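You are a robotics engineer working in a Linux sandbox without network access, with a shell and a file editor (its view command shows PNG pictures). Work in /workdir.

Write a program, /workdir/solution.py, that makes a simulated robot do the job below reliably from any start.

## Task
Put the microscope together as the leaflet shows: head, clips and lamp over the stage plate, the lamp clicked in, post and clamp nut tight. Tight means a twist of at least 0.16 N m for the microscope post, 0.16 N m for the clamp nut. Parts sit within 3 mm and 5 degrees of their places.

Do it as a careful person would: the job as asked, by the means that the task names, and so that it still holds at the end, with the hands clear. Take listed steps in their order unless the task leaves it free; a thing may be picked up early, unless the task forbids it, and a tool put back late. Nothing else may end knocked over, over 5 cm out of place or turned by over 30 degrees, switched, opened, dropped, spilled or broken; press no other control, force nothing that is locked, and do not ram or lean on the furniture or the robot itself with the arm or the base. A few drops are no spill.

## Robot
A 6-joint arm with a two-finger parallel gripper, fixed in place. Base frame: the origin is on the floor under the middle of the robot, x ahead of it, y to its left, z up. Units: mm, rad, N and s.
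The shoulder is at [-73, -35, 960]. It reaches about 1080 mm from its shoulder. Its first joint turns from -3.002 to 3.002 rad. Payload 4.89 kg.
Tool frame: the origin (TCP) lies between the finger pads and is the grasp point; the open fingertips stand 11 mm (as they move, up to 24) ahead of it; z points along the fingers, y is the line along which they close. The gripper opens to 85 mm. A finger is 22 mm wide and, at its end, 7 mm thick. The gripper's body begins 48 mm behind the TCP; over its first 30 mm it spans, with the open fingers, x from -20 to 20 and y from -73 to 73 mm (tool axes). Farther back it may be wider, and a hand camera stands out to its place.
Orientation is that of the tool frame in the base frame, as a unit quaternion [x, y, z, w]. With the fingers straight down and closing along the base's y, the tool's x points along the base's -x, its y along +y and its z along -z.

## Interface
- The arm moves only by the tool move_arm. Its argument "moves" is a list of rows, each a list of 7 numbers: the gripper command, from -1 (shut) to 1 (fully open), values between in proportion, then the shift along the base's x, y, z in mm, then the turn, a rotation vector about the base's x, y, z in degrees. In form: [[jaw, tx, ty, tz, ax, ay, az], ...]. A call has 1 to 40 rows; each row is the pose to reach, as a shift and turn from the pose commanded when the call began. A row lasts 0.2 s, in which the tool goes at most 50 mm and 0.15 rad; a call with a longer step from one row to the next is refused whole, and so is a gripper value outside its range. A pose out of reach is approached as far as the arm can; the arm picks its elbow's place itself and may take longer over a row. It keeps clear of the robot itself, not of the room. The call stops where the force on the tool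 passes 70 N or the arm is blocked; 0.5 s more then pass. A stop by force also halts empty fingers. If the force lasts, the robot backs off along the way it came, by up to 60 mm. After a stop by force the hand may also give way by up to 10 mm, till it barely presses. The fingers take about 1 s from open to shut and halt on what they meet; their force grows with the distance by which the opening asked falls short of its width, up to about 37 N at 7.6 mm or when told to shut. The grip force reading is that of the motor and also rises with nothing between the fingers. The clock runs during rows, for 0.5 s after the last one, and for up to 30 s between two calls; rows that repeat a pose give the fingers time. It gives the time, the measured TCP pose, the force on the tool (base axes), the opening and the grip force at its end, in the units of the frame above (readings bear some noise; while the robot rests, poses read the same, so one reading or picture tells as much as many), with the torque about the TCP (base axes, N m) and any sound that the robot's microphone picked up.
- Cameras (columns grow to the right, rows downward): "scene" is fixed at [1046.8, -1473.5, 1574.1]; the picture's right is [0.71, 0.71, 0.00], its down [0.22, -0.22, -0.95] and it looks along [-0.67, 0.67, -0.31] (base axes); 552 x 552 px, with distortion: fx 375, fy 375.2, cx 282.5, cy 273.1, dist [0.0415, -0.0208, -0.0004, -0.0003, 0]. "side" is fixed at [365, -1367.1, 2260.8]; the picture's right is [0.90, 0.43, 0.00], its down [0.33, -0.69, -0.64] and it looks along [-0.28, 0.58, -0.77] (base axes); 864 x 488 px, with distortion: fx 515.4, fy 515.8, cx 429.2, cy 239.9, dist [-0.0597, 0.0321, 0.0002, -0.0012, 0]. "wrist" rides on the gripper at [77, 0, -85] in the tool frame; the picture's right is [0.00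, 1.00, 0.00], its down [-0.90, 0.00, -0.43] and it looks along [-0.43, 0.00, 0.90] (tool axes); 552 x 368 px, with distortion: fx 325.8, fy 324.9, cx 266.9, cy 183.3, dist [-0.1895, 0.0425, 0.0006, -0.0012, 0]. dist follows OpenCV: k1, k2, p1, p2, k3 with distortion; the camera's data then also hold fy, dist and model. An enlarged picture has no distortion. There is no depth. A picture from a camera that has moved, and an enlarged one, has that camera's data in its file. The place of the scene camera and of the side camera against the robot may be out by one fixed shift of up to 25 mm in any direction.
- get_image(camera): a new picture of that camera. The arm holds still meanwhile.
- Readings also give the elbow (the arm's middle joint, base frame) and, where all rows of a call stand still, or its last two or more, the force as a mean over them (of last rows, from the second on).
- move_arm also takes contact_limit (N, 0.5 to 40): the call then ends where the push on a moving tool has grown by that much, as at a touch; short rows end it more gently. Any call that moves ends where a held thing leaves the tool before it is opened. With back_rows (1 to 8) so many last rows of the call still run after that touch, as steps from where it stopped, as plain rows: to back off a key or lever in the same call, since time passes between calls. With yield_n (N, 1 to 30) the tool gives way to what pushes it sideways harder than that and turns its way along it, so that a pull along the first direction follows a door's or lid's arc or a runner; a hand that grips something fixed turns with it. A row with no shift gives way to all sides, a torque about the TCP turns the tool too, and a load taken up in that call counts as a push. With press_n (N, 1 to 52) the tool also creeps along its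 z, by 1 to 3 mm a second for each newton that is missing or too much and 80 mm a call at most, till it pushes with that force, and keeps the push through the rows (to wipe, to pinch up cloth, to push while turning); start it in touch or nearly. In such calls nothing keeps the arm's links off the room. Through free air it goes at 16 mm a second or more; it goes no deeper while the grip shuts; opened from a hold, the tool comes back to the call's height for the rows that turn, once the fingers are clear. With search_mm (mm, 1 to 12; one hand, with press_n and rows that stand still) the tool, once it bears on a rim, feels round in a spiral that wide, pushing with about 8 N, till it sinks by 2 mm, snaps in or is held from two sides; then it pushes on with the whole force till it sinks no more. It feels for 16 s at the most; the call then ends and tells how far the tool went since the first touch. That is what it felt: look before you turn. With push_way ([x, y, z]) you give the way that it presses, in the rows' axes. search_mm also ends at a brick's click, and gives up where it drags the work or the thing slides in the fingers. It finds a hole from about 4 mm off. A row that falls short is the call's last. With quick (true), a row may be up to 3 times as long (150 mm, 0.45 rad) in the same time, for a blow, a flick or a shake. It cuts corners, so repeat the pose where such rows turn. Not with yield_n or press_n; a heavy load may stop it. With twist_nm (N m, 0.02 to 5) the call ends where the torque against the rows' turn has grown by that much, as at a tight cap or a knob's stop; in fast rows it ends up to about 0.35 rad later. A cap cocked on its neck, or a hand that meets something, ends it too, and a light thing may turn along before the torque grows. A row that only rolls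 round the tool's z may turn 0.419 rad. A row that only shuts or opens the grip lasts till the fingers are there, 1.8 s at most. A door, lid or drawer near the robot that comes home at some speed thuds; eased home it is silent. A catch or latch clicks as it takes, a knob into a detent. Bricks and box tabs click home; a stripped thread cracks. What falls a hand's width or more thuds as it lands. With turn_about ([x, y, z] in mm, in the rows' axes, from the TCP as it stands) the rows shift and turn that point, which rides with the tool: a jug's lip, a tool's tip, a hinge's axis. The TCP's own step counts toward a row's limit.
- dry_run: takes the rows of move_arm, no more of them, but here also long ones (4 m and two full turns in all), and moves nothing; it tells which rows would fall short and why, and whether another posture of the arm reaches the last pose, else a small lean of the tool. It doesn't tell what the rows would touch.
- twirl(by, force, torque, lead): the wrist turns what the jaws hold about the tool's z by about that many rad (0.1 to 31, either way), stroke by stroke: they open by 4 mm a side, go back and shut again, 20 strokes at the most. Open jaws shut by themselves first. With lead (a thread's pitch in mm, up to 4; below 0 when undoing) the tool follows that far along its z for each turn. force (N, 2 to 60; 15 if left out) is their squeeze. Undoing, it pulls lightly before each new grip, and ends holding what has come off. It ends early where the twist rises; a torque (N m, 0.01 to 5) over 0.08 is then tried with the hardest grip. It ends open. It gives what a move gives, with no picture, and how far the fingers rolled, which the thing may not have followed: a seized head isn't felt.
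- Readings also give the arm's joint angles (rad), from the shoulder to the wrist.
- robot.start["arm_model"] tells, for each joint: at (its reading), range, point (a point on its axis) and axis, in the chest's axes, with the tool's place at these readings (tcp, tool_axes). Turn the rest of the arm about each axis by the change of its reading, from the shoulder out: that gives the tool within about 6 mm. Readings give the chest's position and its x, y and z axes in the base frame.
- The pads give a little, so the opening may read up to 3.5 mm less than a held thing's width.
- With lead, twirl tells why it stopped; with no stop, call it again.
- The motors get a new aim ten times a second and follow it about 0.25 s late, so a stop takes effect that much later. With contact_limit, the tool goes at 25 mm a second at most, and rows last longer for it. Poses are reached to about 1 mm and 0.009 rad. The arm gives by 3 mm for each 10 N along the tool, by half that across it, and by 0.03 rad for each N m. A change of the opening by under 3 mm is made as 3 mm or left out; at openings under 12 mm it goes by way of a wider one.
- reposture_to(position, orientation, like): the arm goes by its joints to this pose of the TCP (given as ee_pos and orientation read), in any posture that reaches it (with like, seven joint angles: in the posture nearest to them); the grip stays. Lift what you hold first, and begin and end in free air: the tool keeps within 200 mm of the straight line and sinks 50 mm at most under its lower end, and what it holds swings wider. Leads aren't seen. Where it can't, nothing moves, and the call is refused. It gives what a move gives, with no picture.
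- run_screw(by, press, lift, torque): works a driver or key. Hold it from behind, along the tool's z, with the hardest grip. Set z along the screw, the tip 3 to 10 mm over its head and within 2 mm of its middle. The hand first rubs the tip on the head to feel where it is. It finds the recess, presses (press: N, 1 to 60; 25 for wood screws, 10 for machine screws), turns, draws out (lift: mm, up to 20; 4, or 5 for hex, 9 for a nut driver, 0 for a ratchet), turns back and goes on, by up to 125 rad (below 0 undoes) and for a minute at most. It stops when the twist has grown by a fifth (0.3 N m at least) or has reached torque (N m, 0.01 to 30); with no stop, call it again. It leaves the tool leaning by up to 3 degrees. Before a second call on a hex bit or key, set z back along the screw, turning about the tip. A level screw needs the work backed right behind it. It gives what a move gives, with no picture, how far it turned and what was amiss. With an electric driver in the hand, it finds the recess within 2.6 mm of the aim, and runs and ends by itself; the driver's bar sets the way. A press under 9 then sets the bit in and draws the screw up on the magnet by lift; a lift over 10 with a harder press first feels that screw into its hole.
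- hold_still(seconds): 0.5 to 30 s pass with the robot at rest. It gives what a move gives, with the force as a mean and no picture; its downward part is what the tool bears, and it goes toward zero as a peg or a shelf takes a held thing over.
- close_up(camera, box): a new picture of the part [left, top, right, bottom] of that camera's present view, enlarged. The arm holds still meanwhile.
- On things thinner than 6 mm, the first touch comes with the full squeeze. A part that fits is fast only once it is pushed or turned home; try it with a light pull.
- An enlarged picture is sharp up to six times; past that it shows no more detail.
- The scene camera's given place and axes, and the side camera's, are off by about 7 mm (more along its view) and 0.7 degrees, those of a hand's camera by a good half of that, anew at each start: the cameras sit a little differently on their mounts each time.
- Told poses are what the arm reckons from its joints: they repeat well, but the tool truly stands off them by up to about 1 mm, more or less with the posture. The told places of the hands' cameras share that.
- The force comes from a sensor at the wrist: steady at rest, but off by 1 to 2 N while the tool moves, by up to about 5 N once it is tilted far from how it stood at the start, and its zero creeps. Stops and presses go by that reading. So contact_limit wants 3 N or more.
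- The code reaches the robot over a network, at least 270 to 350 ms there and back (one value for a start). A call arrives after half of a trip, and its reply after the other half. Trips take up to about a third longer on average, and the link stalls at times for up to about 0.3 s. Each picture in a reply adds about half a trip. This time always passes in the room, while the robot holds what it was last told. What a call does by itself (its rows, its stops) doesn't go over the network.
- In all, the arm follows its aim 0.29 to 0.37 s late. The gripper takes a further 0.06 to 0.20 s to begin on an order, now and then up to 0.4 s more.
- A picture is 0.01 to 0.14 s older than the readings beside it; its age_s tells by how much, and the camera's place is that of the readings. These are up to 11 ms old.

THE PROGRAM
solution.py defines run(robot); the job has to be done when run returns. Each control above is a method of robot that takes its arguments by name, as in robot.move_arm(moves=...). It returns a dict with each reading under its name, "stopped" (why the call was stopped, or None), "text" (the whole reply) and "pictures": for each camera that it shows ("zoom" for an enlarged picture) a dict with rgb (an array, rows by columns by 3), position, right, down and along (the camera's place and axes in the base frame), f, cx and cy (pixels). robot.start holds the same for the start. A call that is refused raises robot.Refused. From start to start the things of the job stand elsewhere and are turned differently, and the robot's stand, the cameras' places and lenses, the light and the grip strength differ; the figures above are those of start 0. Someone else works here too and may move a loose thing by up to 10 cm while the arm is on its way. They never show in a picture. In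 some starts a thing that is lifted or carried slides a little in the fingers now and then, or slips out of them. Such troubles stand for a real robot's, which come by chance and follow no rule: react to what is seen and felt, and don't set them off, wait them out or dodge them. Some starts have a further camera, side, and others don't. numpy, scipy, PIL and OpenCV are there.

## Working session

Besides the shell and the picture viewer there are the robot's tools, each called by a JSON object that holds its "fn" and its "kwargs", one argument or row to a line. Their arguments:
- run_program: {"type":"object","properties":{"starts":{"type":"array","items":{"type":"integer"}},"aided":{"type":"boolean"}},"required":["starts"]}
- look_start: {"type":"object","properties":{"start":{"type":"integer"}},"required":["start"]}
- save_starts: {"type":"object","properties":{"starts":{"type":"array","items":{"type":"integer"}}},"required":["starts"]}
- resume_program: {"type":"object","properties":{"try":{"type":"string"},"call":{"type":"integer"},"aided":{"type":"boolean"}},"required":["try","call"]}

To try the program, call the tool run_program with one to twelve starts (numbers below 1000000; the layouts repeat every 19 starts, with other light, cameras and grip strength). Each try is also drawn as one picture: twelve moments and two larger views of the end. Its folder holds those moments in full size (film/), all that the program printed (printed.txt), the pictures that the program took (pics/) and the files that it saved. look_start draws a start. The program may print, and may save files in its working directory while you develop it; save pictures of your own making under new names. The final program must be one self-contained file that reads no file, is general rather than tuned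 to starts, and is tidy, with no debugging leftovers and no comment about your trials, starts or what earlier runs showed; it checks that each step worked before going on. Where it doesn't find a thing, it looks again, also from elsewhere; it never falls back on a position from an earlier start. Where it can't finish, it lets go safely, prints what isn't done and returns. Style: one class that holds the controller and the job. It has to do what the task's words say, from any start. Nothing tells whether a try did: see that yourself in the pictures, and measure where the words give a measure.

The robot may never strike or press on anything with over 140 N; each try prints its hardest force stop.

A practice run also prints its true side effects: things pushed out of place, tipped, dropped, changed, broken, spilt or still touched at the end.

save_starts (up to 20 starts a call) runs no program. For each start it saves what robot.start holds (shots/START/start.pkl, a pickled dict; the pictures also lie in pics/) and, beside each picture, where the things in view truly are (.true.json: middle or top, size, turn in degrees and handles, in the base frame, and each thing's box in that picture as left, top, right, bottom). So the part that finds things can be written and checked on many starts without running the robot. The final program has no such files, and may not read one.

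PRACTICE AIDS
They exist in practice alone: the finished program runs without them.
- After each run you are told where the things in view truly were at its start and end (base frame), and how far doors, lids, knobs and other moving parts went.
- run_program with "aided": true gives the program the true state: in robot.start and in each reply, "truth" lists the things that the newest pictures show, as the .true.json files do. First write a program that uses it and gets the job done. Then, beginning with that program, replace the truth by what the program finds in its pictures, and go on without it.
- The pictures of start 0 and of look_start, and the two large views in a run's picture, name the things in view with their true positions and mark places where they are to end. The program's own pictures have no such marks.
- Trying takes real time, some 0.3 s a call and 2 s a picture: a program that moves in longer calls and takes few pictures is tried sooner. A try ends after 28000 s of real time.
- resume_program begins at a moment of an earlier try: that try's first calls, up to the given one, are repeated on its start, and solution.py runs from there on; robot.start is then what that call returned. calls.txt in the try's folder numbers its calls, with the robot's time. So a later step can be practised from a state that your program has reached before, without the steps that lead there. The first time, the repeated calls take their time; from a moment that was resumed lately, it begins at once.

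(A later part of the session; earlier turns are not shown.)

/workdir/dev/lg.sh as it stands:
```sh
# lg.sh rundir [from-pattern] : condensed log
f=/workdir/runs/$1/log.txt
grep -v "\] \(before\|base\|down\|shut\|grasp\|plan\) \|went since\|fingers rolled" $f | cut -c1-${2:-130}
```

```bash
cd /workdir/dev; cat ctl_4.py
```

```text
    # ---------------------------------------------------------------- keeping clear

    def obstacles(self, *without):
        return np.vstack([self.cloud(name) for name in self.things if name not in without and name != self.held])

    def elbow_room(self, T, boxes):
        """The least of the reach to spare, the wrist's gap to bench and parts, and the gap to the leaflet."""
        _, joints, spare = self.posture(T)
        corners = apply(T, corners_of(boxes))
        x, y, z = apply(inv(self.things['foot']), np.vstack([corners, joints])).T
        radius = np.r_[np.zeros(len(corners)), [WRIST_RADIUS] * len(joints)]
        leaflet = np.max([0.9 * (160 + 0.5 * z - y), z - 270, np.abs(x) - 330], axis=0) - radius
        gaps = [joints[:, 2].min() - self.floor - 25]
        if gaps[0] < 320:
            gaps += [np.linalg.norm(joints - apply(P, MIDDLES[kind_of(name)]), axis=1).min() - RADII[kind_of(name)]
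                     for name, P in self.things.items() if name in STEPS and name != self.held]
        return min(spare + 10, leaflet.min(), min(gaps) - WRIST_RADIUS)

    def clearance(self, T, cloud):
        """The gap in mm between the hand at T, with what it holds, and everything else."""
        bodies = [(T, hand_boxes(self.width))]
        if self.held:
            load = CLOUDS[kind_of(self.held)]
            bodies.append((T @ self.grasp, np.array([[load.min(axis=0), load.max(axis=0)]])))
        least = min(30, self.elbow_room(*bodies[0]))
        for P, boxes in bodies:
            p = apply(inv(P), cloud)
            p = p[p[:, 2] < boxes[:, 1, 2].max() + 30]
            p = p[np.all((p > boxes[:, 0].min(axis=0) - 30) & (p < boxes[:, 1].max(axis=0) + 30), axis=1)]
            gaps = np.linalg.norm(np.clip(p, boxes[:, :1], boxes[:, 1:]) - p, axis=2)
            least = min(gaps.min(initial=least), apply(P, corners_of(boxes))[:, 2].min() - self.floor - 4)
        return least

    def backed(self, T):
        """T drawn back along the fingers till the hand is in the clear."""
        cloud = self.obstacles()[::2]
        ways = [T @ pose(-back * Z) for back in range(30, 111, 10)]
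        return max(ways, key=lambda U: min(12, self.clearance(U, cloud)))

    def raised(self, T, height):
        """T brought up to this height, and in toward the shoulder as far as the reach asks."""
        T = pose([*T[:2, 3], max(height, T[2, 3])], T[:3, :3])
        inward = unit((self.shoulder - T[:3, 3]) * [1, 1, 0])
        for _ in range(30):
            if self.posture(T)[2] > 3:
                break
            T = pose(5 * inward) @ T
        return T

    def travel(self, goal):
        """Goes to goal, up and over whatever stands in the way."""
        cloud = self.obstacles()[::3]
        best = (-np.inf, None)
        for rise in (None, 0, 25, 50, 80, 110, 150, 200):
            stops = [self.tool, goal]
            if rise is not None:
                stops[1:1] = [self.raised(T, max(self.tool[2, 3], goal[2, 3]) + rise) for T in stops]
            middle = stops[len(stops) // 2 - 1:][:2]
            gap = min(self.clearance(T, cloud) for T in middle[:1] + self.between(*middle, 20))
            if gap > best[0]:
                best = (gap, stops)
            if gap >= 12:
                break
        gap, stops = best
        if gap < 3:
            raise Trouble('there is no free way for the hand')
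        step = 30 if self.held else 45
        if not self.follow([T for a, b in zip(stops, stops[1:]) for T in self.between(a, b, step) + [b]], settle=1):
            raise Trouble('the arm was stopped on its way')

    def look(self, points, count=2, distance=230, without=()):
        """Views of these points from count well spread places that the hand can take."""
        centre = (points.min(axis=0) + points.max(axis=0)) / 2
        radius = np.linalg.norm(points - centre, axis=1).max() + 8
        bearing = np.degrees(np.arctan2(*(centre - self.shoulder)[1::-1]))
        cloud, blockers = self.obstacles()[::3], self.shapes_near(centre, 160, without)
        points = points[::1 + len(points) // 150]
        places = []
        for turn, slant, farther in itertools.product(range(-120, 121, 30), (8, 24, 38, 52), (0, 70)):
            T = self.viewpoint(centre, distance + farther, bearing + turn, slant)
            if self.clearance(T, cloud) > 14:
                eye = apply(T, CAMERA_MOUNT[:3, 3])
                seen = np.mean(cast(blockers, eye, points)[0] > 0.99)
                places.append((T, unit(eye - centre), seen - abs(slant - 24) / 150 - abs(turn) / 900 - farther / 300))
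        if not places:
            raise Trouble('there is no place to look from')
        chosen = []
        for _ in range(count):
            chosen.append(max(places, key=lambda place: place[2] + min(
                [0.8] + [np.arccos(min(1, place[1] @ other[1])) + 0.1 * np.linalg.norm(turn_between(place[0], other[0]))
                         for other in chosen])))
        way = sorted((place[0] for place in chosen), key=lambda T: self.posture(T)[0][3])
        roll = self.posture(self.tool)[0][3]
        if abs(self.posture(way[-1])[0][3] - roll) < abs(self.posture(way[0])[0][3] - roll):
            way.reverse()
        views = []
        for T in way:
            self.travel(T)
            views.append(self.picture(centre, radius))
        return views

    # ---------------------------------------------------------------- choosing a grip

    @staticmethod
    def grips(kind, T):
        """Ways to grip a part: the tool's pose in its frame with the fingertips on its axis, and the strip gripped."""
        level = np.degrees(np.arctan2(T[2, 1], T[2, 0]))
        found = []
        for y, low, high, width, turns in GRIPS[kind]:
            if kind == 'lamp' and abs(T[2, 2]) < 0.7:
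                turns = turns + [level, level + 180]
            for turn, lean, share in itertools.product(turns, np.arange(-180, 180, 7.5), (0.15, 0.45, 0.75, 1.05)):
                R = rot(Z, turn) @ rot(Y, lean) @ DOWN
                G = pose([0, y, low + share * (high - low)], R) @ pose([0, 0, -tip(width)])
                strip = apply(inv(G), y * Y + np.outer(np.arange(low, high, 0.5), Z))
                strip = strip[np.abs(strip[:, 0]) < 10, 2] - tip(width)
                depth = min(strip.max() + 8 * abs(np.sin(np.radians(lean))), strip.min() + 32)
                if abs(lean) > 5 or share < 0.2:
                    grip = dict(G=G, width=width, lean=lean, strip=strip, depth=depth)
                    found.append(dict(grip, least=grip_cost(grip, depth)))
        return found

    def room(self, T, width, play, cloud):
        """How far the hand at T can go on along its z, opened by play a side and as far from all beside it."""
        boxes = hand_boxes(width)
        low, high = boxes[:, 0, :2] - play * 0.7, boxes[:, 1, :2] + play * 0.7
        low[:3, 1], high[4:7, 1] = width / 2 + 0.5, -width / 2 - 0.5
        high[:4, 1] += play
        low[4:8, 1] -= play
        x, y, z = apply(inv(T), cloud).T
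        near = (np.abs(y) < high[:, 1].max()) & (z < np.where(np.abs(x) < 25, 65, -25))
        x, y, z = x[near], y[near], z[near]
        inside = (x > low[:, :1]) & (x < high[:, :1]) & (y > low[:, 1:]) & (y < high[:, 1:])
        ahead = np.where(inside, z - boxes[:, 1, 2:], 40).min(initial=40)
        lowest = apply(T, corners_of(hand_boxes(width + 2 * play)) + (tip(width) - tip(width + 2 * play)) * Z)[:, 2].min()
        return min(ahead, (lowest - self.floor - 4) / -T[2, 2]) - 1.3 / -T[2, 2]

    def station(self, name, T, grips, final=False):
        """A place where a part may be taken or put: its poses there, what is near, and how each grip would lean."""
        kind = kind_of(name)
        cloud = self.obstacles(name)
        away = np.linalg.norm(cloud[:, :2] - T[:2, 3], axis=1)
        cloud = cloud[(away < 160 + 2 * (cloud[:, 2] - self.floor)) & ((away < 65) | (np.arange(len(cloud)) % 3 == 0))]
        poses = np.array(spins(kind, T))
        up = np.einsum('sj,gjk->gsk', poses[:, 2, :3], np.array([grip['G'][:3, :3] for grip in grips]))
        lean = (np.arccos(np.clip(-up[..., 2], -1, 1)) / 0.8) ** 2 + (up[..., 1] / 0.3) ** 2
        lean[(up[..., 2] > -0.4) | (np.abs(up[..., 1]) > 0.45)] = np.inf
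        if final:
            lean += np.array([[np.inf if grip['width'] < 8 or kind in SCREWED and grip['lean']
                               else (grip['lean'] / (40 if kind == 'lamp' else 20)) ** 2] for grip in grips])
        return dict(kind=kind, poses=poses, cloud=np.vstack([cloud, cloud[::3] - 15 * Z]), lean=lean, known={})

    def option(self, station, grips, i):
        """The best way to have the part in grip i at a station: cost, depth, play and the part's pose."""
        if i not in station['known']:
            grip, ways = grips[i], []
            for P, lean in zip(station['poses'], station['lean'][i]):
                if lean < np.inf:
                    tool = P @ grip['G']
                    spare = min(self.elbow_room(pose(up * Z) @ tool, hand_boxes(60)) for up in (0, 30))
                    if spare > 12:
                        ways.append((lean + 6 / spare + 0.1 * self.posture(tool)[0][3] ** 2, P))
            best = (np.inf, (np.inf, 0, 0, None))
            for (cost, P), (play, risk) in itertools.product(sorted(ways, key=lambda way: way[0]), ((6, 0), (3.5, 1), (2, 3))):
                if cost + risk + grip['least'] < best[0] - 0.1:
                    near = np.vstack([station['cloud'], apply(P, CLOUDS[station['kind']][::2])])
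                    depth = min(self.room(P @ grip['G'], grip['width'], play, near), grip['depth'])
                    if cost + risk + grip_cost(grip, depth) < best[0]:
                        best = (cost + risk + grip_cost(grip, depth), (cost + risk, depth, play, P))
            station['known'][i] = best[1]
        return station['known'][i]

    def link(self, a, b, grips, limit):
        """The best move of a part from station a to b in one grip, if there is one that costs less than limit."""
        bounds = a['lean'].min(axis=1) + b['lean'].min(axis=1) + [grip['least'] for grip in grips]
        best = None
        for i in np.argsort(bounds):
            if bounds[i] >= limit - 0.3:
                break
            take = self.option(a, grips, i)
            if take[0] + b['lean'][i].min() + grip_cost(grips[i], take[1]) < limit:
                put = self.option(b, grips, i)
                depth = min(take[1], put[1])
                cost = take[0] + put[0] + grip_cost(grips[i], depth)
                if cost < limit:
                    limit = cost
                    best = dict(grips[i], cost=cost, depth=depth, G=grips[i]['G'] @ pose(depth * Z),
                                take=take[3], take_play=take[2], put=put[3], put_play=put[2])
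        return best

    def lay_bys(self, name, rests):
        """Poses in which a part may be set down, in these rests, at the freest spot of each tray."""
        kind, cloud = kind_of(name), self.obstacles(name)[::2]
        poses = []
        for tray_pose in (self.things[tray_name] for tray_name in TRAYS if tray_name in self.things):
            spots = apply(tray_pose, list(itertools.product(range(-100, 101, 10), range(-60, 61, 10), [0])))
            gaps = np.linalg.norm(spots[:, None, :2] - cloud[:, :2], axis=2)
            free = (gaps - 0.4 * (cloud[:, 2] - self.floor)).min(axis=1)
            far = np.maximum(0, np.linalg.norm((spots - self.shoulder)[:, :2], axis=1) - 720)
            best = spots[np.argmax(free - far / 5)]
            for rest in rests:
                alike = kind in ROUND and abs(rest[2, 2]) > 0.99
                poses += [pose(best, rot(Z, yaw)) @ rest for yaw in range(0, 360, 360 if alike else 30)]
        plan = KDTree(cloud[:, :2])
        return [P for P in poses if plan.query(apply(P, CLOUDS[kind][::3])[:, :2])[0].min() > 6]

    def route(self, name, goal, limit):
        """The next move of a part toward goal: straight there, or to a place from where it is easier."""
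        kind, T = kind_of(name), self.things[name]
        grips = self.grips(kind, T)
        start, end = self.station(name, T, grips), self.station(name, goal, grips, True)
        best = self.link(start, end, grips, limit)
        total = best['cost'] if best else np.inf
        if total < 7:
            return dict(best, name=name, aim='goal')
        best = best and dict(best, name=name, aim='goal')
        if kind == 'clip' and T[2, 2] < -0.5:
            places = [(P, 'flip') for P in self.lay_bys(name, [pose(-28 * Y) @ resting(kind, rot(X, FLIP_ANGLE), 6)])]
        else:
            places = [(P, 'floor') for P in self.lay_bys(name, [r for r in floor_rests(kind) if r[2, 2] > T[2, 2] - 0.2])]
        if kind == 'lamp' and 'optics-tray' in self.things:
            places += [(self.things['optics-tray'] @ pose(LAMP_HOLDER, rot(Z, yaw)), 'holder') for yaw in range(0, 360, 30)]
        for P, aim in places:
            middle = self.station(name, P, grips)
            first = self.link(start, middle, grips, min(limit, total - 2))
            if first:
                cost = first['cost'] + 2 * (aim == 'holder')
                if aim != 'flip':
                    second = self.link(middle, end, grips, min(limit, total - cost))
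                    cost += second['cost'] if second else 22 - 8 * P[2, 2] if P[2, 2] > T[2, 2] + 0.4 else np.inf
                if cost < total - 0.2:
                    best, total = dict(first, name=name, aim=aim), cost
        return best

    def aside(self, name):
        """A move that sets a part down somewhere else, as it lies, if there is one."""
        kind, T = kind_of(name), self.things[name]
        grips = self.grips(kind, T)
        start, best = self.station(name, T, grips), None
        for P in self.lay_bys(name, [r for r in floor_rests(kind) if abs(r[2, 2] - T[2, 2]) < 0.2]):
            if np.linalg.norm(P[:3, 3] - T[:3, 3]) > 40:
                best = self.link(start, self.station(name, P, grips), grips, best['cost'] - 0.2 if best else 9) or best
        return best and dict(best, name=name, aim='floor')

    def plan(self, name, goal):
        """The next move to make for a part; where it is hemmed in, that of a loose neighbour."""
        move = self.route(name, goal, 7.5)
        if move:
            return move
        here = self.cloud(name)[::4]
        gaps = {other: np.linalg.norm(self.cloud(other)[::4, None] - here, axis=2).min()
                for other in self.things if other in STEPS and other != name and other not in self.done}
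        neighbours = sorted((other for other in gaps if gaps[other] < 60), key=gaps.get)
        for others in [[other] for other in neighbours] + [neighbours] * (len(neighbours) > 1):
            hidden = {other: self.things.pop(other) for other in others}
            helps = self.route(name, goal, 7.5)
            self.things.update(hidden)
            for other in others if helps else ():
                self.locate(other)
                move = self.aside(other)
                if move:
                    return move
        move = self.route(name, goal, 15)
        if not move:
            raise Trouble('there is no way to grip it')
        return move
```

```bash
cd /workdir/dev; cat ctl_5.py dbg.py t.py vw.py
```

```text
    # ---------------------------------------------------------------- handling

    def portrait(self, kind, T):
        return self.picture(apply(T, MIDDLES[kind]), RADII[kind] + 8)

    def in_hand(self, enough):
        """The held part's pose in the tool as a picture shows it, and how much of its outline was seen."""
        kind = kind_of(self.held)
        view = self.portrait(kind, self.tool @ self.grasp)
        pads = pose((tip(self.width) - 6) * Z)
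        sag = -self.tool[2, :3] * [1, 0, 1]
        best = (self.grasp, -1.0)
        for slide, turn in itertools.product((0, 4, 8, 13, -4, 19), (0, 10, -10, 22, -22, 40, -40)):
            guess = self.tool @ pose(slide * sag) @ pads @ pose(R=rot(Y, turn)) @ inv(pads) @ self.grasp
            T, support = fit(SHAPES[kind], guess, [view], slack=(3, 0.3, 3, 0.7, 7, 2), axes=self.tool[:3, :3],
                             pivot=apply(inv(self.grasp), pads[:3, 3]), wobble=0.01)[:2]
            if support > best[1] + 0.03:
                best = (inv(self.tool) @ T, support)
            if best[1] > enough:
                break
        return best

    def check_grasp(self):
        """Looks whether the held part has slid in the fingers, and allows for that."""
        before, support_before = self.seen_grasp
        now, support = self.in_hand(support_before - 0.12)
        distance, angle = apart(kind_of(self.held), now, before)
        self.note('grasp', self.held, support, now, before)
        if support < 0.3:
            raise Trouble('it does not lie in the fingers as it should')
        if distance > 1.2 or angle > 2.5:
            self.grasp, self.seen_grasp = now @ inv(before) @ self.grasp, (now, support)

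    def pick(self, move):
        """Grips a part, after a last look at it from just before the fingers."""
        name, kind = move['name'], kind_of(move['name'])
        self.set_jaws(move['width'] + 2 * move['take_play'])
        start = self.backed(move['take'] @ move['G'])
        self.travel(start)
        view = self.portrait(kind, move['take'])
        T, support = self.refine(name, move['take'], [view], (1.5, 1, 0.6, 0.4))
        self.note('before', name, support, T)
        if support < 0.45 or apart(kind, T, move['take'])[0] > 4:
            raise Trouble('it has been moved')
        T = self.refine(name, move['take'], self.views[name] + [view], (1, 0.6, 0.4, 0.3))[0]
        grip = pose(apply(T, MIDDLES[kind]) - apply(move['take'], MIDDLES[kind])) @ move['take'] @ move['G']
        self.move(grip, step=10, contact_limit=6)
        self.note('down', name, 0, self.tool, grip)
        if np.linalg.norm(self.tool[:3, 3] - grip[:3, 3]) > 2.5:
            self.move(start, step=10)
            raise Trouble('the fingers met something on their way to it')
        self.set_jaws(0)
        if not -4 < self.width - move['width'] < 2:
            self.release(move['width'] + 2 * move['take_play'])
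            raise Trouble('the fingers did not close on it as they should')
        self.held, self.held_width = name, self.width
        self.grasp = pose(-Y * (inv(self.tool) @ grip)[1, 3]) @ inv(self.tool) @ T
        self.seen_grasp = self.in_hand(0.55)
        self.note('shut', name, self.seen_grasp[1], self.seen_grasp[0], self.grasp)
        if self.seen_grasp[1] > 0.5 and np.any(np.greater(apart(kind, self.seen_grasp[0], self.grasp), (2.5, 4))):
            self.grasp = self.seen_grasp[0]

    def lift(self, axis, height):
        if not self.move(pose(height * axis) @ self.tool, step=6, contact_limit=20):
            raise Trouble('it does not come free')

    def release(self, width):
        """Takes the load off what is held, opens to this width and backs away."""
        if self.held:
            self.move(pose(0.2 * (self.force - self.free_force)) @ self.tool, settle=1)
            self.things[self.held], self.held = self.tool @ self.grasp, None
        self.set_jaws(width)
        self.move(self.backed(self.tool), step=12)

    def left(self, place, axis):
        """How far the held part still is above this place."""
        return ((self.tool @ self.grasp)[:3, 3] - place[:3, 3]) @ axis

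    def lower(self, place, axis, depth, short=0.0, base=None):
        """Brings the held part over place and down along axis till it is no more than short above it."""
        if base:
            in_base = inv(self.things[base]) @ place
        self.travel(pose((depth + 20) * axis) @ place @ inv(self.grasp))
        for search in (3, 5, 7):
            self.check_grasp()
            if base:
                if not self.base_stands(base):
                    raise Trouble(f'the {base} has been moved')
                place = self.things[base] @ in_base
            self.free_force = self.force
            end = place @ inv(self.grasp)
            way = self.between(self.tool, pose((depth + 14) * axis) @ end, 5)
            self.follow(way + self.between(way[-1], pose(-(1 if base else 4) * axis) @ end, 5), contact_limit=5)
            self.note('touch', self.held, self.left(place, axis), self.tool @ self.grasp, place)
            if depth and self.left(place, axis) > short + (1.8 if short or depth < 5 else 3):
                self.press(axis, 8, search_mm=search)
                self.note('felt', self.held, self.left(place, axis), self.tool @ self.grasp, place)
            if self.left(place, axis) < short + (3 if depth else 6):
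                return
            self.lift(axis, depth + 20 - self.left(place, axis))
        raise Trouble('it does not go into its place')

    def click_in(self, name):
        axis = self.goal(name)[:3, 2]
        for force in (26, 36):
            self.press(axis, force)
            self.note('pressed', name, self.left(self.goal(name), axis), self.tool @ self.grasp, self.goal(name))
            if 'snap' in self.reply['text'] or 'click' in self.reply['text']:
                self.fastened.add(name)
                return

    def screw_in(self, name, width):
        """Turns a part that stands on its thread till the twist rises to the torque for a tight fit."""
        goal, axis = self.goal(name), self.goal(name)[:3, 2]
        self.things[name], self.held = self.tool @ self.grasp, None
        along = goal[:3, 3] + axis * ((self.tool[:3, 3] - goal[:3, 3]) @ axis)
        centred = pose(along, swing(self.tool[:3, 2], -axis) @ self.tool[:3, :3])
        if np.linalg.norm(along - self.tool[:3, 3]) > 2 or self.tool[:3, 2] @ -axis < np.cos(np.radians(2)):
            self.set_jaws(width)
            self.move(centred, step=3)
        for _ in range(7):
            self.take(self.robot.twirl(by=31, force=20, torque=TIGHT, lead=PITCH))
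            self.jaw = self.width / 42.5 - 1
            self.note('twirl', name, self.left(goal, axis), self.tool, centred)
            if 'torque asked' in self.reply['text']:
                self.fastened.add(name)
                break
        self.things[name] = goal

    def flip(self, start):
        """Rights a clip that hangs leaf down in the fingers by drawing the leaf's tip over the tray."""
        self.travel(pose(12 * Z) @ start @ inv(self.grasp))
        self.check_grasp()
        knob = 6 * Z
        level = start[:3, :3] @ rot(X, -FLIP_ANGLE)
        first = start @ inv(self.grasp)
        upright = turn_between(pose(), pose(R=swing(first[:3, 2], -Z)))
        stops = [first]
        for angle in np.linspace(FLIP_ANGLE, 16, 18):
            height = -((CLOUDS['clip'] - knob) @ rot(X, angle).T)[:, 2].min()
            drawn = 56 * (np.cos(np.radians(angle)) - np.cos(np.radians(FLIP_ANGLE)))
            centre = np.r_[(apply(start, knob) + drawn * level[:, 1])[:2], self.floor + 3.5 + height]
            R = rotvec(upright * np.clip((48 - angle) / 28, 0, 1)) @ first[:3, :3]
            stops.append(pose(centre, R) @ pose(-apply(self.grasp, knob)))
        self.free_force = self.force
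        self.follow([T for a, b in zip([self.tool] + stops, stops) for T in self.between(a, b, 5, 0.07)], contact_limit=18)
        self.note('flipped', self.held, 0, self.tool, stops[-1])
        self.grasp = inv(self.tool) @ pose(centre, level @ rot(X, 16)) @ pose(-knob)

    # ---------------------------------------------------------------- the job

    def advance(self, name):
        """Makes the next move toward fitting a part."""
        move = self.plan(name, pose(1.5 * Z * (name == 'plate')) @ self.goal(name))
        name, aim, engaged = move['name'], move['aim'], self.engaged(move['name'])
        base, _, depth = STEPS[name]
        self.note('plan', move)
        self.pick(move)
        self.free_force = self.force
        try:
            if not (engaged and name in FASTENED):
                self.lift(self.goal(name)[:3, 2] if engaged else Z, depth + 10 if engaged else 18)
                if aim == 'goal':
                    place = pose(-1.5 * Z * (name == 'plate')) @ move['put']
                    self.lower(place, place[:3, 2], depth, SCREWED.get(name, 1.0 * (name == 'lamp')), base)
                elif aim == 'flip':
                    self.flip(move['put'])
                else:
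                    self.lower(move['put'], Z, depth * (aim == 'holder'))
        except Trouble:
            self.put_back(move)
            raise
        width = move['width'] + 2 * move['put_play']
        if aim == 'goal' and name == 'lamp':
            self.click_in(name)
        elif aim == 'goal' and name in SCREWED:
            self.screw_in(name, width)
        self.release(width)

    def put_back(self, move):
        """Sets what is still held down where it was taken from, or failing that where the hand is."""
        if self.held:
            try:
                self.travel(pose(35 * Z) @ move['take'] @ inv(self.grasp))
            except Trouble:
                if not self.held:
                    return
            self.free_force = self.force
            self.move(pose(-Z * (self.tool[2, 3] - self.floor)) @ self.tool, step=5, contact_limit=5)
            self.release(move['width'] + 2 * move['take_play'])

    def install(self, name):
        """Works on one step of the leaflet till pictures show the part in its place."""
        troubles = 0
        if name in self.things:
            self.review(name)
        for _ in range(14):
            try:
                self.locate(name)
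                if self.sits(name) and (name in self.fastened or name not in FASTENED):
                    self.done.append(name)
                    return
                self.advance(name)
            except Trouble as trouble:
                print(f'{name}: {trouble}')
                troubles += 1
                if troubles == 6:
                    break
        raise Trouble(f'the {name} could not be fitted')

    def find_work(self):
        foot = self.search_foot()
        if foot is None:
            raise Trouble('the microscope foot cannot be found')
        self.things['foot'] = foot
        self.calibrate()
        self.survey()

    def run(self):
        try:
            if not self.things:
                self.find_work()
            for name in STEPS:
                if name not in self.done:
                    self.note('step', name)
                    if STEPS[name][0] != 'foot':
                        self.measure(STEPS[name][0])
                    self.install(name)
        except (Trouble, self.robot.Refused) as trouble:
            print(f'Stopped: {trouble}. Not done: {", ".join(name for name in STEPS if name not in self.done)}.')
        self.move(self.raised(self.tool, self.floor + 350))


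import pickle, os, glob, time
np.set_printoptions(suppress=True, precision=1, linewidth=220)
_STD = ('time_s','ee_pos','orientation','contact_force','wrist_torque','gripper_width','grasp_force','joint angles','elbow','chest position','chest axes',"joints allow a turn about the tool's z of", 'truth', 'mean force')
_LOG = open('log.txt', 'w', buffering=1); _print = print
def print(*a):
    _print(*a, file=_LOG)
    if not str(a[0]).lstrip().startswith(('[', '==')): _print(*a)
class Count:
    def __init__(s, r): s.r = r; s.n = 0; s.start = r.start; s.Refused = r.Refused
    def __getattr__(s, k):
        f = getattr(s.r, k)
        def g(**kw):
            s.n += 1
            try: return f(**kw)
            except s.Refused as e:
                print(f'[{s.n}] REFUSED', k, e); raise
        return g
def rel(A, B):
    D = inv(A) @ B
    return f'{D[:3,3]} {np.degrees(turn_between(pose(), D))}'
class Dbg(MicroscopeJob):
    tag = ''
    def __init__(s, robot, state=None):
        robot = Count(robot)
        if state is None: super().__init__(robot)
        else:
            d = pickle.load(open(state, 'rb')); s.robot = robot; robot.n = d.pop('n'); reply = d.pop('reply')
            s.__dict__.update(d); s.views = {}; MicroscopeJob.take(s, reply)
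    def save(s, t):
        d = {k: v for k, v in s.__dict__.items() if k not in ('robot', 'views')}; d['n'] = s.robot.n; d['reply'] = {k: v for k, v in s.reply.items() if k != 'pictures'}
        pickle.dump(d, open(f's{s.robot.n:03d}.pkl', 'wb')); print(f'== [{s.robot.n}] t={s.reply["time_s"]:.0f} {t}')
    def make_view(s, shot):
        v = super().make_view(shot)
        pickle.dump(dict(pic=shot, p=s.tool[:3,3], R=s.tool[:3,:3], q=None, w=s.width, err=s.camera_error, things=dict(s.things), held=s.held, grasp=s.grasp, white=s.white, done=list(s.done), floor=s.floor), open(f'v{s.robot.n:03d}{s.tag}.pkl','wb'))
        return v
    def take(s, reply):
        r = super().take(reply)
        ex = [x for x in reply['text'].split('\n') if x.split(':')[0] not in _STD and 'changed by as much as was asked' not in x]
        if ex and getattr(s.robot, 'n', 0): print(f'   [{s.robot.n}] w={s.width} F={s.force}', ' | '.join(ex)[:300])
        return r
    def note(s, what, name, *a):
        n = s.robot.n
        if what == 'step': s.tag = '_' + name.replace(' ', ''); return s.save(name)
        if what == 'plan':
            g = name; lean = [np.degrees(np.arccos(min(1, -(P @ g['G'])[2,2]))) for P in (g['take'], g['put'])]
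            return print(f'[{n}] plan', g['name'], g['aim'], 'cost %.1f lean (%.0f %.0f) w %.0f held %.1f play %s %s' % (g['cost'], *lean, g['width'], .5*np.sum(g['strip'] < g['depth']-.7), g['take_play'], g['put_play']))
        v, T = a[:2]
        if T is None: return print(f'[{n}]', what, name, 'none')
        if len(a) > 2:
            ref = a[2]
            if what in ('grasp', 'shut'):
                m = MIDDLES[kind_of(name)]; txt = f'{apply(T, m) - apply(ref, m)} {np.degrees(turn_between(ref, T))} w={s.width}'
            else: txt = rel(ref, T) + f' F={s.force}'
        else:
            txt = (rel(s.things[name], T) if name in s.things else '') + f' at {apply(T, MIDDLES[kind_of(name)])} tilt {np.degrees(np.arccos(min(1, T[2,2]))):.0f}'
            if what == 'measure' and s.engaged(name): txt = 'GOAL ' + rel(s.goal(name), T)
        print(f'[{n}] {what} {name} {v:.2f}', txt)
from core import *
import pickle, glob, time
np.set_printoptions(suppress=True,precision=2,linewidth=200)
class R: start=pickle.load(open('/workdir/shots/0/start.pkl','rb'))
def job(): return MicroscopeJob(R)
def ld(j,f,err=False):
    d=pickle.load(open(f,'rb')); j.tool=pose(d['p'],d['R']); j.width=d['w']
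    if err: j.camera_error=d['err']
    v=MicroscopeJob.make_view(j,d['pic']); v['rgb']=d['pic']['rgb']; v['ee']=j.tool; v['name']=f.split('/')[-1][:-4]; v['truth']=d.get('truth'); return v
def draw(view,shapes,others=[],sc=1,gap=1.5,im=None,col=(255,0,0)):
    im=cv2.resize(view['rgb'],None,fx=sc,fy=sc,interpolation=cv2.INTER_CUBIC) if im is None else im[::-1,::-1].copy()
    if shapes:
        P,uv,n=seen_edges(view,shapes,others,gap)
        for u in uv: cv2.circle(im,tuple(np.round(((u+.5)*sc-.5)*16).astype(int)),9,col,-1,cv2.LINE_AA,4)
    return im[::-1,::-1]
def sheet(ims,out='/workdir/pics/m1.png',n=3,sc=1):
    H=max(i.shape[0] for i in ims);W=max(i.shape[1] for i in ims)
    M=np.zeros((H*((len(ims)+n-1)//n),W*n,3),np.uint8)
    for k,i in enumerate(ims): M[k//n*H:k//n*H+i.shape[0],k%n*W:k%n*W+i.shape[1]]=i
    cv2.imwrite(out,cv2.resize(M[...,::-1],None,fx=sc,fy=sc,interpolation=cv2.INTER_AREA))
def lab(im,t):
    im=im.copy(); cv2.putText(im,str(t),(4,18),0,0.6,(255,255,0),2); return im
def yaw(T): return np.degrees(np.arctan2(T[1,0],T[0,0]))
FOOT={0:(286,696),1:(251,661),11:(251,661),2:(357,555),3:(357,555),4:(357,626),7:(357,626),5:(322,661),10:(322,661),14:(322,661),6:(545,290),8:(322,590),9:(322,732),12:(251,590),15:(251,590),13:(286,555),16:(595,340)}
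def true_foot(n): n%=19; return pose([*FOOT[n],762],rot(Z,-90 if n in (6,16) else -45))
import json
def truth(n):
    out=[]
    for f in glob.glob(f'/workdir/shots/{n%19}/pics/*.true.json'):
        for x in json.load(open(f))['things']:
            if not any(o['name']==x['name'] and o['centre']==x['centre'] for o in out): out.append(x)
    return out
def cal(j,n,run='008'):
    j.camera_error=pose()
    vs=[ld(j,f) for f in sorted(glob.glob(f'/workdir/runs/{run}_start{n}/v*_F.pkl'))]
    T,s,cam,sh=fit(SHAPES['foot'],true_foot(n),vs,reaches=(12,8,5,3,2,1.2,.8,.5,.3,.3),slack=(20,20,20,.01,.01,5),camera=pose())
    j.camera_error=cam; j.foot=T
    return T
def views(j,n,tag,run='008'): return [ld(j,f) for f in sorted(glob.glob(f'/workdir/runs/{run}_start{n}/v*_{tag}.pkl'))]
def setup(j,n,run='008'):
    F=cal(j,n,run); j.things={'foot':F}; j.floor=F[2,3]-22
    P=apply(F,[[45,-40,0],[-45,-40,0],[-40,40,0],[0,25,0],[35,50,0]])
    j.white=np.median([sample(v['image'],project(v,P)[None])[0] for v in views(j,n,'F',run)],axis=(0,1))/[1,.97,.88]
    j.log=[]
    return F
from t import *
import sys
j=job(); ims=[]
d=sys.argv[1]; ov=sys.argv[2]=='1'
for a in sys.argv[3:]:
  for f in sorted(glob.glob(f'/workdir/runs/{d}/v{a}*.pkl')):
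    D=pickle.load(open(f,'rb')); v=ld(j,f,True); th=dict(D['things'])
    if D['held']: th[D['held']]=j.tool@D['grasp']
    sh=[s for k,T in th.items() for s in placed(SHAPES[kind_of(k)],T)]
    ims.append(lab(draw(v,sh if ov else None,v['hand'],gap=2),v['name']))
sheet(ims,n=3 if len(ims)!=4 else 2,sc=1 if len(ims)<10 else 0.8)
```

```bash
cd /workdir/dev; sh lg.sh 015_start19 200; ls /workdir/runs/015_start19 | head -80
```

```text
== [30] t=65 plate
[36] measure plate 0.80 [0.7 0.2 0.1] [-0.2 -0.1  0.1] at [187.1 822.2 755.1] tilt 0
   [41] w=0.0 F=[ 0.1 -0.9  2.3] stopped in row 1: the held thing left the tool; the commanded pose is now the measured one
plate: the fingers did not close on it as they should
[47] measure plate 0.90 [-11.1 -15.4   0. ] [-0.  0. 46.] at [168.8 827.4 755.2] tilt 0
plate: the fingers did not close on it as they should
[58] measure plate 0.07 [ 6.8 17.3 -7.1] [ 0.1 -0.2 60.1] at [182.1 840.4 748. ] tilt 0
[64] search plate 0.48  at [180.8 869.5 754. ] tilt 0
[68] measure plate 0.42 [ 1.2 -0.4  1. ] [-0.1 -0.  -0.3] at [181.4 868.5 755. ] tilt 0
[74] search plate 0.50  at [181.2 869.4 754.7] tilt 0
[78] measure plate 0.44 [ 0.6 -0.  -0.1] [-0.1 -0.1 -0.8] at [181.5 869.  754.6] tilt 0
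[84] search plate 0.10  at [-132.7  774.   753.1] tilt 0
[90] search plate none
[96] search plate none
[102] search plate none
[108] search plate none
[114] search plate none
[120] search plate 0.04  at [273.8 375.1 747. ] tilt 0
[126] search plate none
[132] search plate none
plate: it cannot be found
[138] search plate 0.45  at [180.  866.9 751.8] tilt 0
[142] measure plate 0.28 [ 0.3 -2.3  3.5] [  -0.3    0.7 -178. ] at [181.4 868.8 755.3] tilt 0
[148] search plate 0.46  at [181.1 869.1 754.6] tilt 0
[152] measure plate 0.43 [ 0.3  0.3 -0.1] [-0.  -0.1 -1.3] at [181.5 869.  754.5] tilt 0
[158] search plate none
[164] search plate none
[170] search plate none
[176] search plate none
[182] search plate none
[188] search plate none
[194] search plate none
[200] search plate none
[206] search plate none
plate: it cannot be found
[212] search plate 0.42  at [178.3 869.2 753.7] tilt 0
[216] measure plate 0.41 [1.7 2.3 1.1] [-0.5 -0.2 32.3] at [181.2 869.2 754.8] tilt 0
[222] search plate 0.47  at [181.3 869.3 755. ] tilt 0
[226] measure plate 0.43 [ 0.4 -0.1  0.4] [-0.  -0.  -0.4] at [181.4 868.9 755.4] tilt 0
[232] search plate none
[238] search plate none
[244] search plate none
[250] search plate none
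[256] search plate none
[262] search plate none
[268] search plate none
[274] search plate none
[280] search plate none
plate: it cannot be found
[286] search plate 0.45  at [178.7 869.  754.5] tilt 0
[290] measure plate 0.42 [1.5 2.1 0.4] [-0.  -0.1 -1.4] at [181.3 868.9 754.9] tilt 0
[296] search plate 0.51  at [181.6 868.1 750.2] tilt 0
[300] measure plate 0.37 [ 0.3 -0.7  1.7] [-0.   0.  -0.3] at [181.9 868.8 751.9] tilt 0
[306] search plate none
[312] search plate none
[318] search plate none
[324] search plate none
[330] search plate none
[336] search plate none
[342] search plate none
[348] search plate none
[354] search plate 0.04  at [402.3 249.7 752.5] tilt 0
plate: it cannot be found
Stopped: the plate could not be fitted. Not done: plate, clip 1, clip 2, lamp, post, ring, arm, nut, head, eyepiece 1, eyepiece 2.
calls.txt
film
film.png
log.txt
pics
printed.txt
s030.pkl
solution.py
v002.pkl
v004.pkl
v006.pkl
v008.pkl
v010.pkl
v012.pkl
v014.pkl
v016.pkl
v018.pkl
v020.pkl
v022.pkl
v024.pkl
v026.pkl
v028.pkl
v030.pkl
v032_plate.pkl
v034_plate.pkl
v036_plate.pkl
v039_plate.pkl
v045_plate.pkl
v047_plate.pkl
v050_plate.pkl
v056_plate.pkl
v058_plate.pkl
v060_plate.pkl
v062_plate.pkl
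v064_plate.pkl
v066_plate.pkl
v068_plate.pkl
v070_plate.pkl
v072_plate.pkl
v074_plate.pkl
v076_plate.pkl
v078_plate.pkl
v080_plate.pkl
v082_plate.pkl
v084_plate.pkl
v086_plate.pkl
v088_plate.pkl
v090_plate.pkl
v092_plate.pkl
v094_plate.pkl
v096_plate.pkl
v098_plate.pkl
v100_plate.pkl
v102_plate.pkl
v104_plate.pkl
v106_plate.pkl
v108_plate.pkl
v110_plate.pkl
v112_plate.pkl
v114_plate.pkl
v116_plate.pkl
v118_plate.pkl
v120_plate.pkl
v122_plate.pkl
v124_plate.pkl
v126_plate.pkl
v128_plate.pkl
v130_plate.pkl
v132_plate.pkl
v134_plate.pkl
v136_plate.pkl
v138_plate.pkl
v140_plate.pkl
v142_plate.pkl
v144_plate.pkl
v146_plate.pkl
v148_plate.pkl
v150_plate.pkl
v152_plate.pkl
v154_plate.pkl
```

```bash
cd /workdir/dev; cut -c1-170 /workdir/runs/015_start1/log.txt
```

```text
== [30] t=65 plate
[36] measure plate 0.80 [-0.1  0.3  0.5] [-0.   0.2  0.1] at [163.1 791.4 754.4] tilt 0
[36] plan plate goal cost 5.8 lean (0 0) w 58 held 2.5 play 6 6
[39] before plate 0.92 [ 0.2  0.  -0.3] [-0.   0.1 90.9] at [163.3 791.4 754.1] tilt 0
[40] down plate 0.00 [-0.1 -0.1 -0.4] [ 0.3  0.3 -0.1] F=[-0.5  0.1  0.1]
[42] shut plate 0.87 [-0.1 -0.2  0.2] [ 0.1 -0.2 -0. ] w=57.3
[45] grasp plate 0.84 [-0. -0. -0.] [ 0.   0.2 -0. ] w=57.3
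[46] base foot 0.98 [ 0.2 -0.2  0. ] [ 0.  0. -0.] at [251.4 660.8 758.2] tilt 0
[47] touch plate 0.40 [ 0.1 -0.4  0.4] [-0.1 -0.1 -0.1] F=[ 0.5 -0.8  0.9]
[54] measure plate 0.65 GOAL [ 0.1 -0.   0.4] [ -0.   -0.1 102. ]
== [54] t=126 clip 1
[60] measure clip 1 0.86 [ 0.2  0.5 -0.5] [-0.1  0.3 -0. ] at [106.6 712.5 758.3] tilt 2
[60] plan clip 1 goal cost 2.8 lean (9 8) w 12 held 7.0 play 6 6
[63] before clip 1 0.88 [-0.1  0.4  0. ] [ 1.  -0.6 -0.1] at [106.7 712.9 757.9] tilt 0
[64] down clip 1 0.00 [-0.2  0.8 -0. ] [-0.1  0.5 -0.1] F=[0.5 0.3 0.5]
[66] shut clip 1 0.85 [-0.4 -0.3  0.2] [ 0.7 -1.  -0.1] w=12.0
[69] grasp clip 1 0.81 [ 0.   0.1 -0.5] [-0.5 -2.2 -0.3] w=12.0
[70] base foot 0.99 [ 0.3 -0.   0. ] [ 0.  0. -0.] at [251.6 660.8 758.2] tilt 0
[71] touch clip 1 0.11 [ 0.1 -0.   0.1] [ 0.1  0.2 -0.2] F=[0.9 0.5 2.4]
[78] measure clip 1 0.82 GOAL [ 0.2 -0.1  1. ] [-0.5 -0.9  0.3]
== [78] t=175 clip 2
[84] measure clip 2 0.79 [-0.2  0.5  0.8] [1.2 0.8 0.5] at [ 52.9 727.5 750.4] tilt 17
[84] plan clip 2 goal cost 2.8 lean (10 8) w 12 held 7.0 play 6 6
[87] before clip 2 0.87 [ 0.1  0.3 -1.4] [ 0.6  1.  -0. ] at [ 53.2 728.2 749. ] tilt 18
[88] down clip 2 0.00 [ 0.4 -0.3 -0.8] [ 0.1 -0.3 -0.4] F=[-0.1  0.1 -0.5]
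[90] shut clip 2 0.84 [-0.8 -0.1  1.1] [ 0.5 -0.6  0.6] w=12.0
[93] grasp clip 2 0.83 [ 0.1  0.2 -0.5] [-0.6 -1.6 -0.6] w=12.0
[94] base foot 0.98 [-0.2  0.3  0. ] [0. 0. 0.] at [251.4 661.3 758.2] tilt 0
[95] touch clip 2 1.41 [0.5 0.6 1.4] [-0.   0.1  0.2] F=[0.2 0.3 1.8]
[102] measure clip 2 0.86 GOAL [0.4 0.5 1.5] [-0.2 -0.9  0.3]
== [102] t=224 lamp
[108] measure lamp 0.60 [ 0.9  0.6 -0.3] [ 1.6 -2.   2.8] at [444.8 542.1 751.6] tilt 90
[108] plan lamp floor cost 3.1 lean (8 8) w 18 held 14.0 play 3.5 6
[111] before lamp 0.58 [ 0.4 -0.1 -0.2] [-0.2 -1.1  0.1] at [444.6 542.1 751.5] tilt 91
[112] down lamp 0.00 [-0.4  0.2  0.1] [-0.  -0.1  0. ] F=[-0.4 -0.1  0.5]
[114] shut lamp 0.55 [ 0.   0.  -0.3] [-0.1 -0.4 -0.3] w=17.6
[117] grasp lamp 0.64 [-0.3 -0.4  0.5] [-0.1 -0.7  0.3] w=17.6
[118] touch lamp -0.09 [-0.  -0.4 -0.2] [ 0.2 -0.1 -0.3] F=[0.9 0.8 1.5]
[125] measure lamp 0.64 [1.1 0.1 0.1] [ 0.3 -0.7  1.1] at [385.6 542.4 752.1] tilt 91
[125] plan lamp goal cost 5.7 lean (46 45) w 18 held 10.5 play 6 6
[128] before lamp 0.92 [-0.1  0.1  0.4] [0.1 0.4 0. ] at [385.3 542.3 752.2] tilt 91
[129] down lamp 0.00 [-0.2 -0.   0.2] [-0.   0.  -0.3] F=[-1.3 -1.7  0. ]
[131] shut lamp 0.23 [-0.9 -0.  -3.7] [ 0.1 12.7 -0.6] w=17.6
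[134] grasp lamp 0.80 [1.  0.1 3.9] [ -0.1 -11.7   0.9] w=17.6
[135] base foot 0.91 [-0.3  0.2  0. ] [0. 0. 0.] at [251.3 661.4 758.2] tilt 0
[136] touch lamp 7.42 [0.  0.2 7.4] [0.1 0.2 0.1] F=[-1.2  1.5 -1.1]
   [137] w=17.6 F=[-0.5  1.6 -2.3] the tool went since the first touch: [1.6, -2.4, -9.6] | stopped in row 8: it sank and bears again, or is held from two sides; the comm
[137] felt lamp -2.13 [ 2.6  1.8 -2.1] [0.2 0.6 0.3] F=[-0.5  1.6 -2.3]
[138] pressed lamp -4.11 [ 2.1  1.4 -4.1] [0.4 0.7 0.4] F=[ 0.5 -1.6 18. ]
[139] pressed lamp -4.28 [ 1.1  0.8 -4.3] [0.3 1.  0.5] F=[-3.3  7.3 20.9]
[146] measure lamp 0.13 [-2.2 -2.3 -2. ] [-3.9  4.8 -3.2] at [287.2 644.  780.8] tilt 7
[152] search lamp 0.20  at [333.1 501.8 780.6] tilt 2
[158] search lamp none
[164] search lamp 0.10  at [-11.8 596.8 780. ] tilt 3
[170] search lamp 0.12  at [334.4 490.7 782.8] tilt 3
[176] search lamp 0.11  at [328.5 479.6 778.1] tilt 2
[182] search lamp none
[188] search lamp 0.06  at [-165.2  745.6  749.9] tilt 87
[194] search lamp none
[200] search lamp 0.12  at [318.4 265.9 783.1] tilt 4
[206] search lamp none
[212] search lamp none
lamp: it cannot be found
[218] search lamp 0.19  at [330.3 499.8 781. ] tilt 3
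[224] search lamp none
[230] search lamp 0.08  at [-11.8 597.7 782. ] tilt 3
[236] search lamp 0.12  at [334.5 491.2 782.5] tilt 3
[242] search lamp 0.12  at [326.5 493.  778.6] tilt 3
[248] search lamp none
[254] search lamp none
[260] search lamp none
[266] search lamp 0.10  at [443.5 139.3 781.3] tilt 4
[272] search lamp none
[278] search lamp none
lamp: it cannot be found
[284] search lamp 0.24  at [331.9 498.8 781.8] tilt 4
[290] search lamp none
[296] search lamp 0.07  at [-12.7 598.  782.6] tilt 4
[302] search lamp 0.16  at [338.  491.7 781.7] tilt 2
[308] search lamp 0.11  at [326.9 493.8 777.8] tilt 3
[314] search lamp none
[320] search lamp none
[326] search lamp none
[332] search lamp 0.10  at [433.5 142.7 781.6] tilt 9
[338] search lamp none
[344] search lamp none
lamp: it cannot be found
[350] search lamp 0.20  at [331.8 498.3 781.2] tilt 4
[356] search lamp none
[362] search lamp 0.10  at [-11.6 597.2 778.7] tilt 4
[368] search lamp 0.13  at [334.8 491.2 776.8] tilt 2
[374] search lamp 0.11  at [332.9 492.9 781.3] tilt 1
[380] search lamp none
[386] search lamp 0.06  at [-169.5  750.   749.7] tilt 86
[392] search lamp none
[398] search lamp 0.10  at [322.7 258.2 781.5] tilt 1
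[404] search lamp none
[410] search lamp none
lamp: it cannot be found
[416] search lamp 0.21  at [333.6 502.3 781.1] tilt 2
[422] search lamp none
[428] search lamp 0.10  at [-11.8 597.5 782.9] tilt 3
[434] search lamp 0.13  at [336.2 491.2 782.5] tilt 4
[440] search lamp 0.12  at [340.5 496.3 779. ] tilt 5
[446] search lamp none
[452] search lamp none
[458] search lamp none
[464] search lamp 0.10  at [317.5 266.2 782.6] tilt 3
[470] search lamp none
[476] search lamp none
lamp: it cannot be found
[482] search lamp 0.22  at [331.1 498.2 781.6] tilt 4
[488] search lamp none
[494] search lamp 0.07  at [-11.6 597.1 779.3] tilt 3
[500] search lamp 0.13  at [334.4 492.6 780.4] tilt 1
[506] search lamp 0.09  at [332.6 494.2 779.7] tilt 1
[512] search lamp none
[518] search lamp none
[524] search lamp none
[530] search lamp 0.12  at [438.9 142.2 783.5] tilt 2
[536] search lamp none
[542] search lamp none
lamp: it cannot be found
Stopped: the lamp could not be fitted. Not done: lamp, post, ring, arm, nut, head, eyepiece 1, eyepiece 2.
```

```bash
cd /workdir/dev; python3 vw.py 015_start1 1 128 131 134 135 144 146; cp ../pics/m1.png ../pics/m2.png;  python3 vw.py 015_start19 1 034 036 039 045 047 050 056 066 068; sed -n 1,25p /workdir/runs/015_start19/log.txt | cut -c1-200
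```

```text
== [30] t=65 plate
[36] measure plate 0.80 [0.7 0.2 0.1] [-0.2 -0.1  0.1] at [187.1 822.2 755.1] tilt 0
[36] plan plate goal cost 5.8 lean (0 0) w 58 held 2.5 play 6 6
[39] before plate 0.91 [-0.4 -0.  -0.3] [  0.    0.  147.9] at [186.9 822.5 754.9] tilt 0
[40] down plate 0.00 [-0.2 -0.1 -0.2] [ 0.2 -0.1  0.1] F=[ 0.1 -0.4  0.3]
   [41] w=0.0 F=[ 0.1 -0.9  2.3] stopped in row 1: the held thing left the tool; the commanded pose is now the measured one
plate: the fingers did not close on it as they should
[47] measure plate 0.90 [-11.1 -15.4   0. ] [-0.  0. 46.] at [168.8 827.4 755.2] tilt 0
[47] plan plate goal cost 6.0 lean (0 0) w 58 held 2.5 play 6 6
[50] before plate 0.69 [ 1.   0.4 -1.4] [ 0.1  0.1 18. ] at [169.9 827.3 753.8] tilt 0
[51] down plate 0.00 [-0.3  0.2  0.2] [-0.2  0.1  0.1] F=[-0.1 -0.7  0.1]
plate: the fingers did not close on it as they should
[58] measure plate 0.07 [ 6.8 17.3 -7.1] [ 0.1 -0.2 60.1] at [182.1 840.4 748. ] tilt 0
[64] search plate 0.48  at [180.8 869.5 754. ] tilt 0
[68] measure plate 0.42 [ 1.2 -0.4  1. ] [-0.1 -0.  -0.3] at [181.4 868.5 755. ] tilt 0
[74] search plate 0.50  at [181.2 869.4 754.7] tilt 0
[78] measure plate 0.44 [ 0.6 -0.  -0.1] [-0.1 -0.1 -0.8] at [181.5 869.  754.6] tilt 0
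[84] search plate 0.10  at [-132.7  774.   753.1] tilt 0
[90] search plate none
[96] search plate none
[102] search plate none
[108] search plate none
[114] search plate none
[120] search plate 0.04  at [273.8 375.1 747. ] tilt 0
[126] search plate none
```

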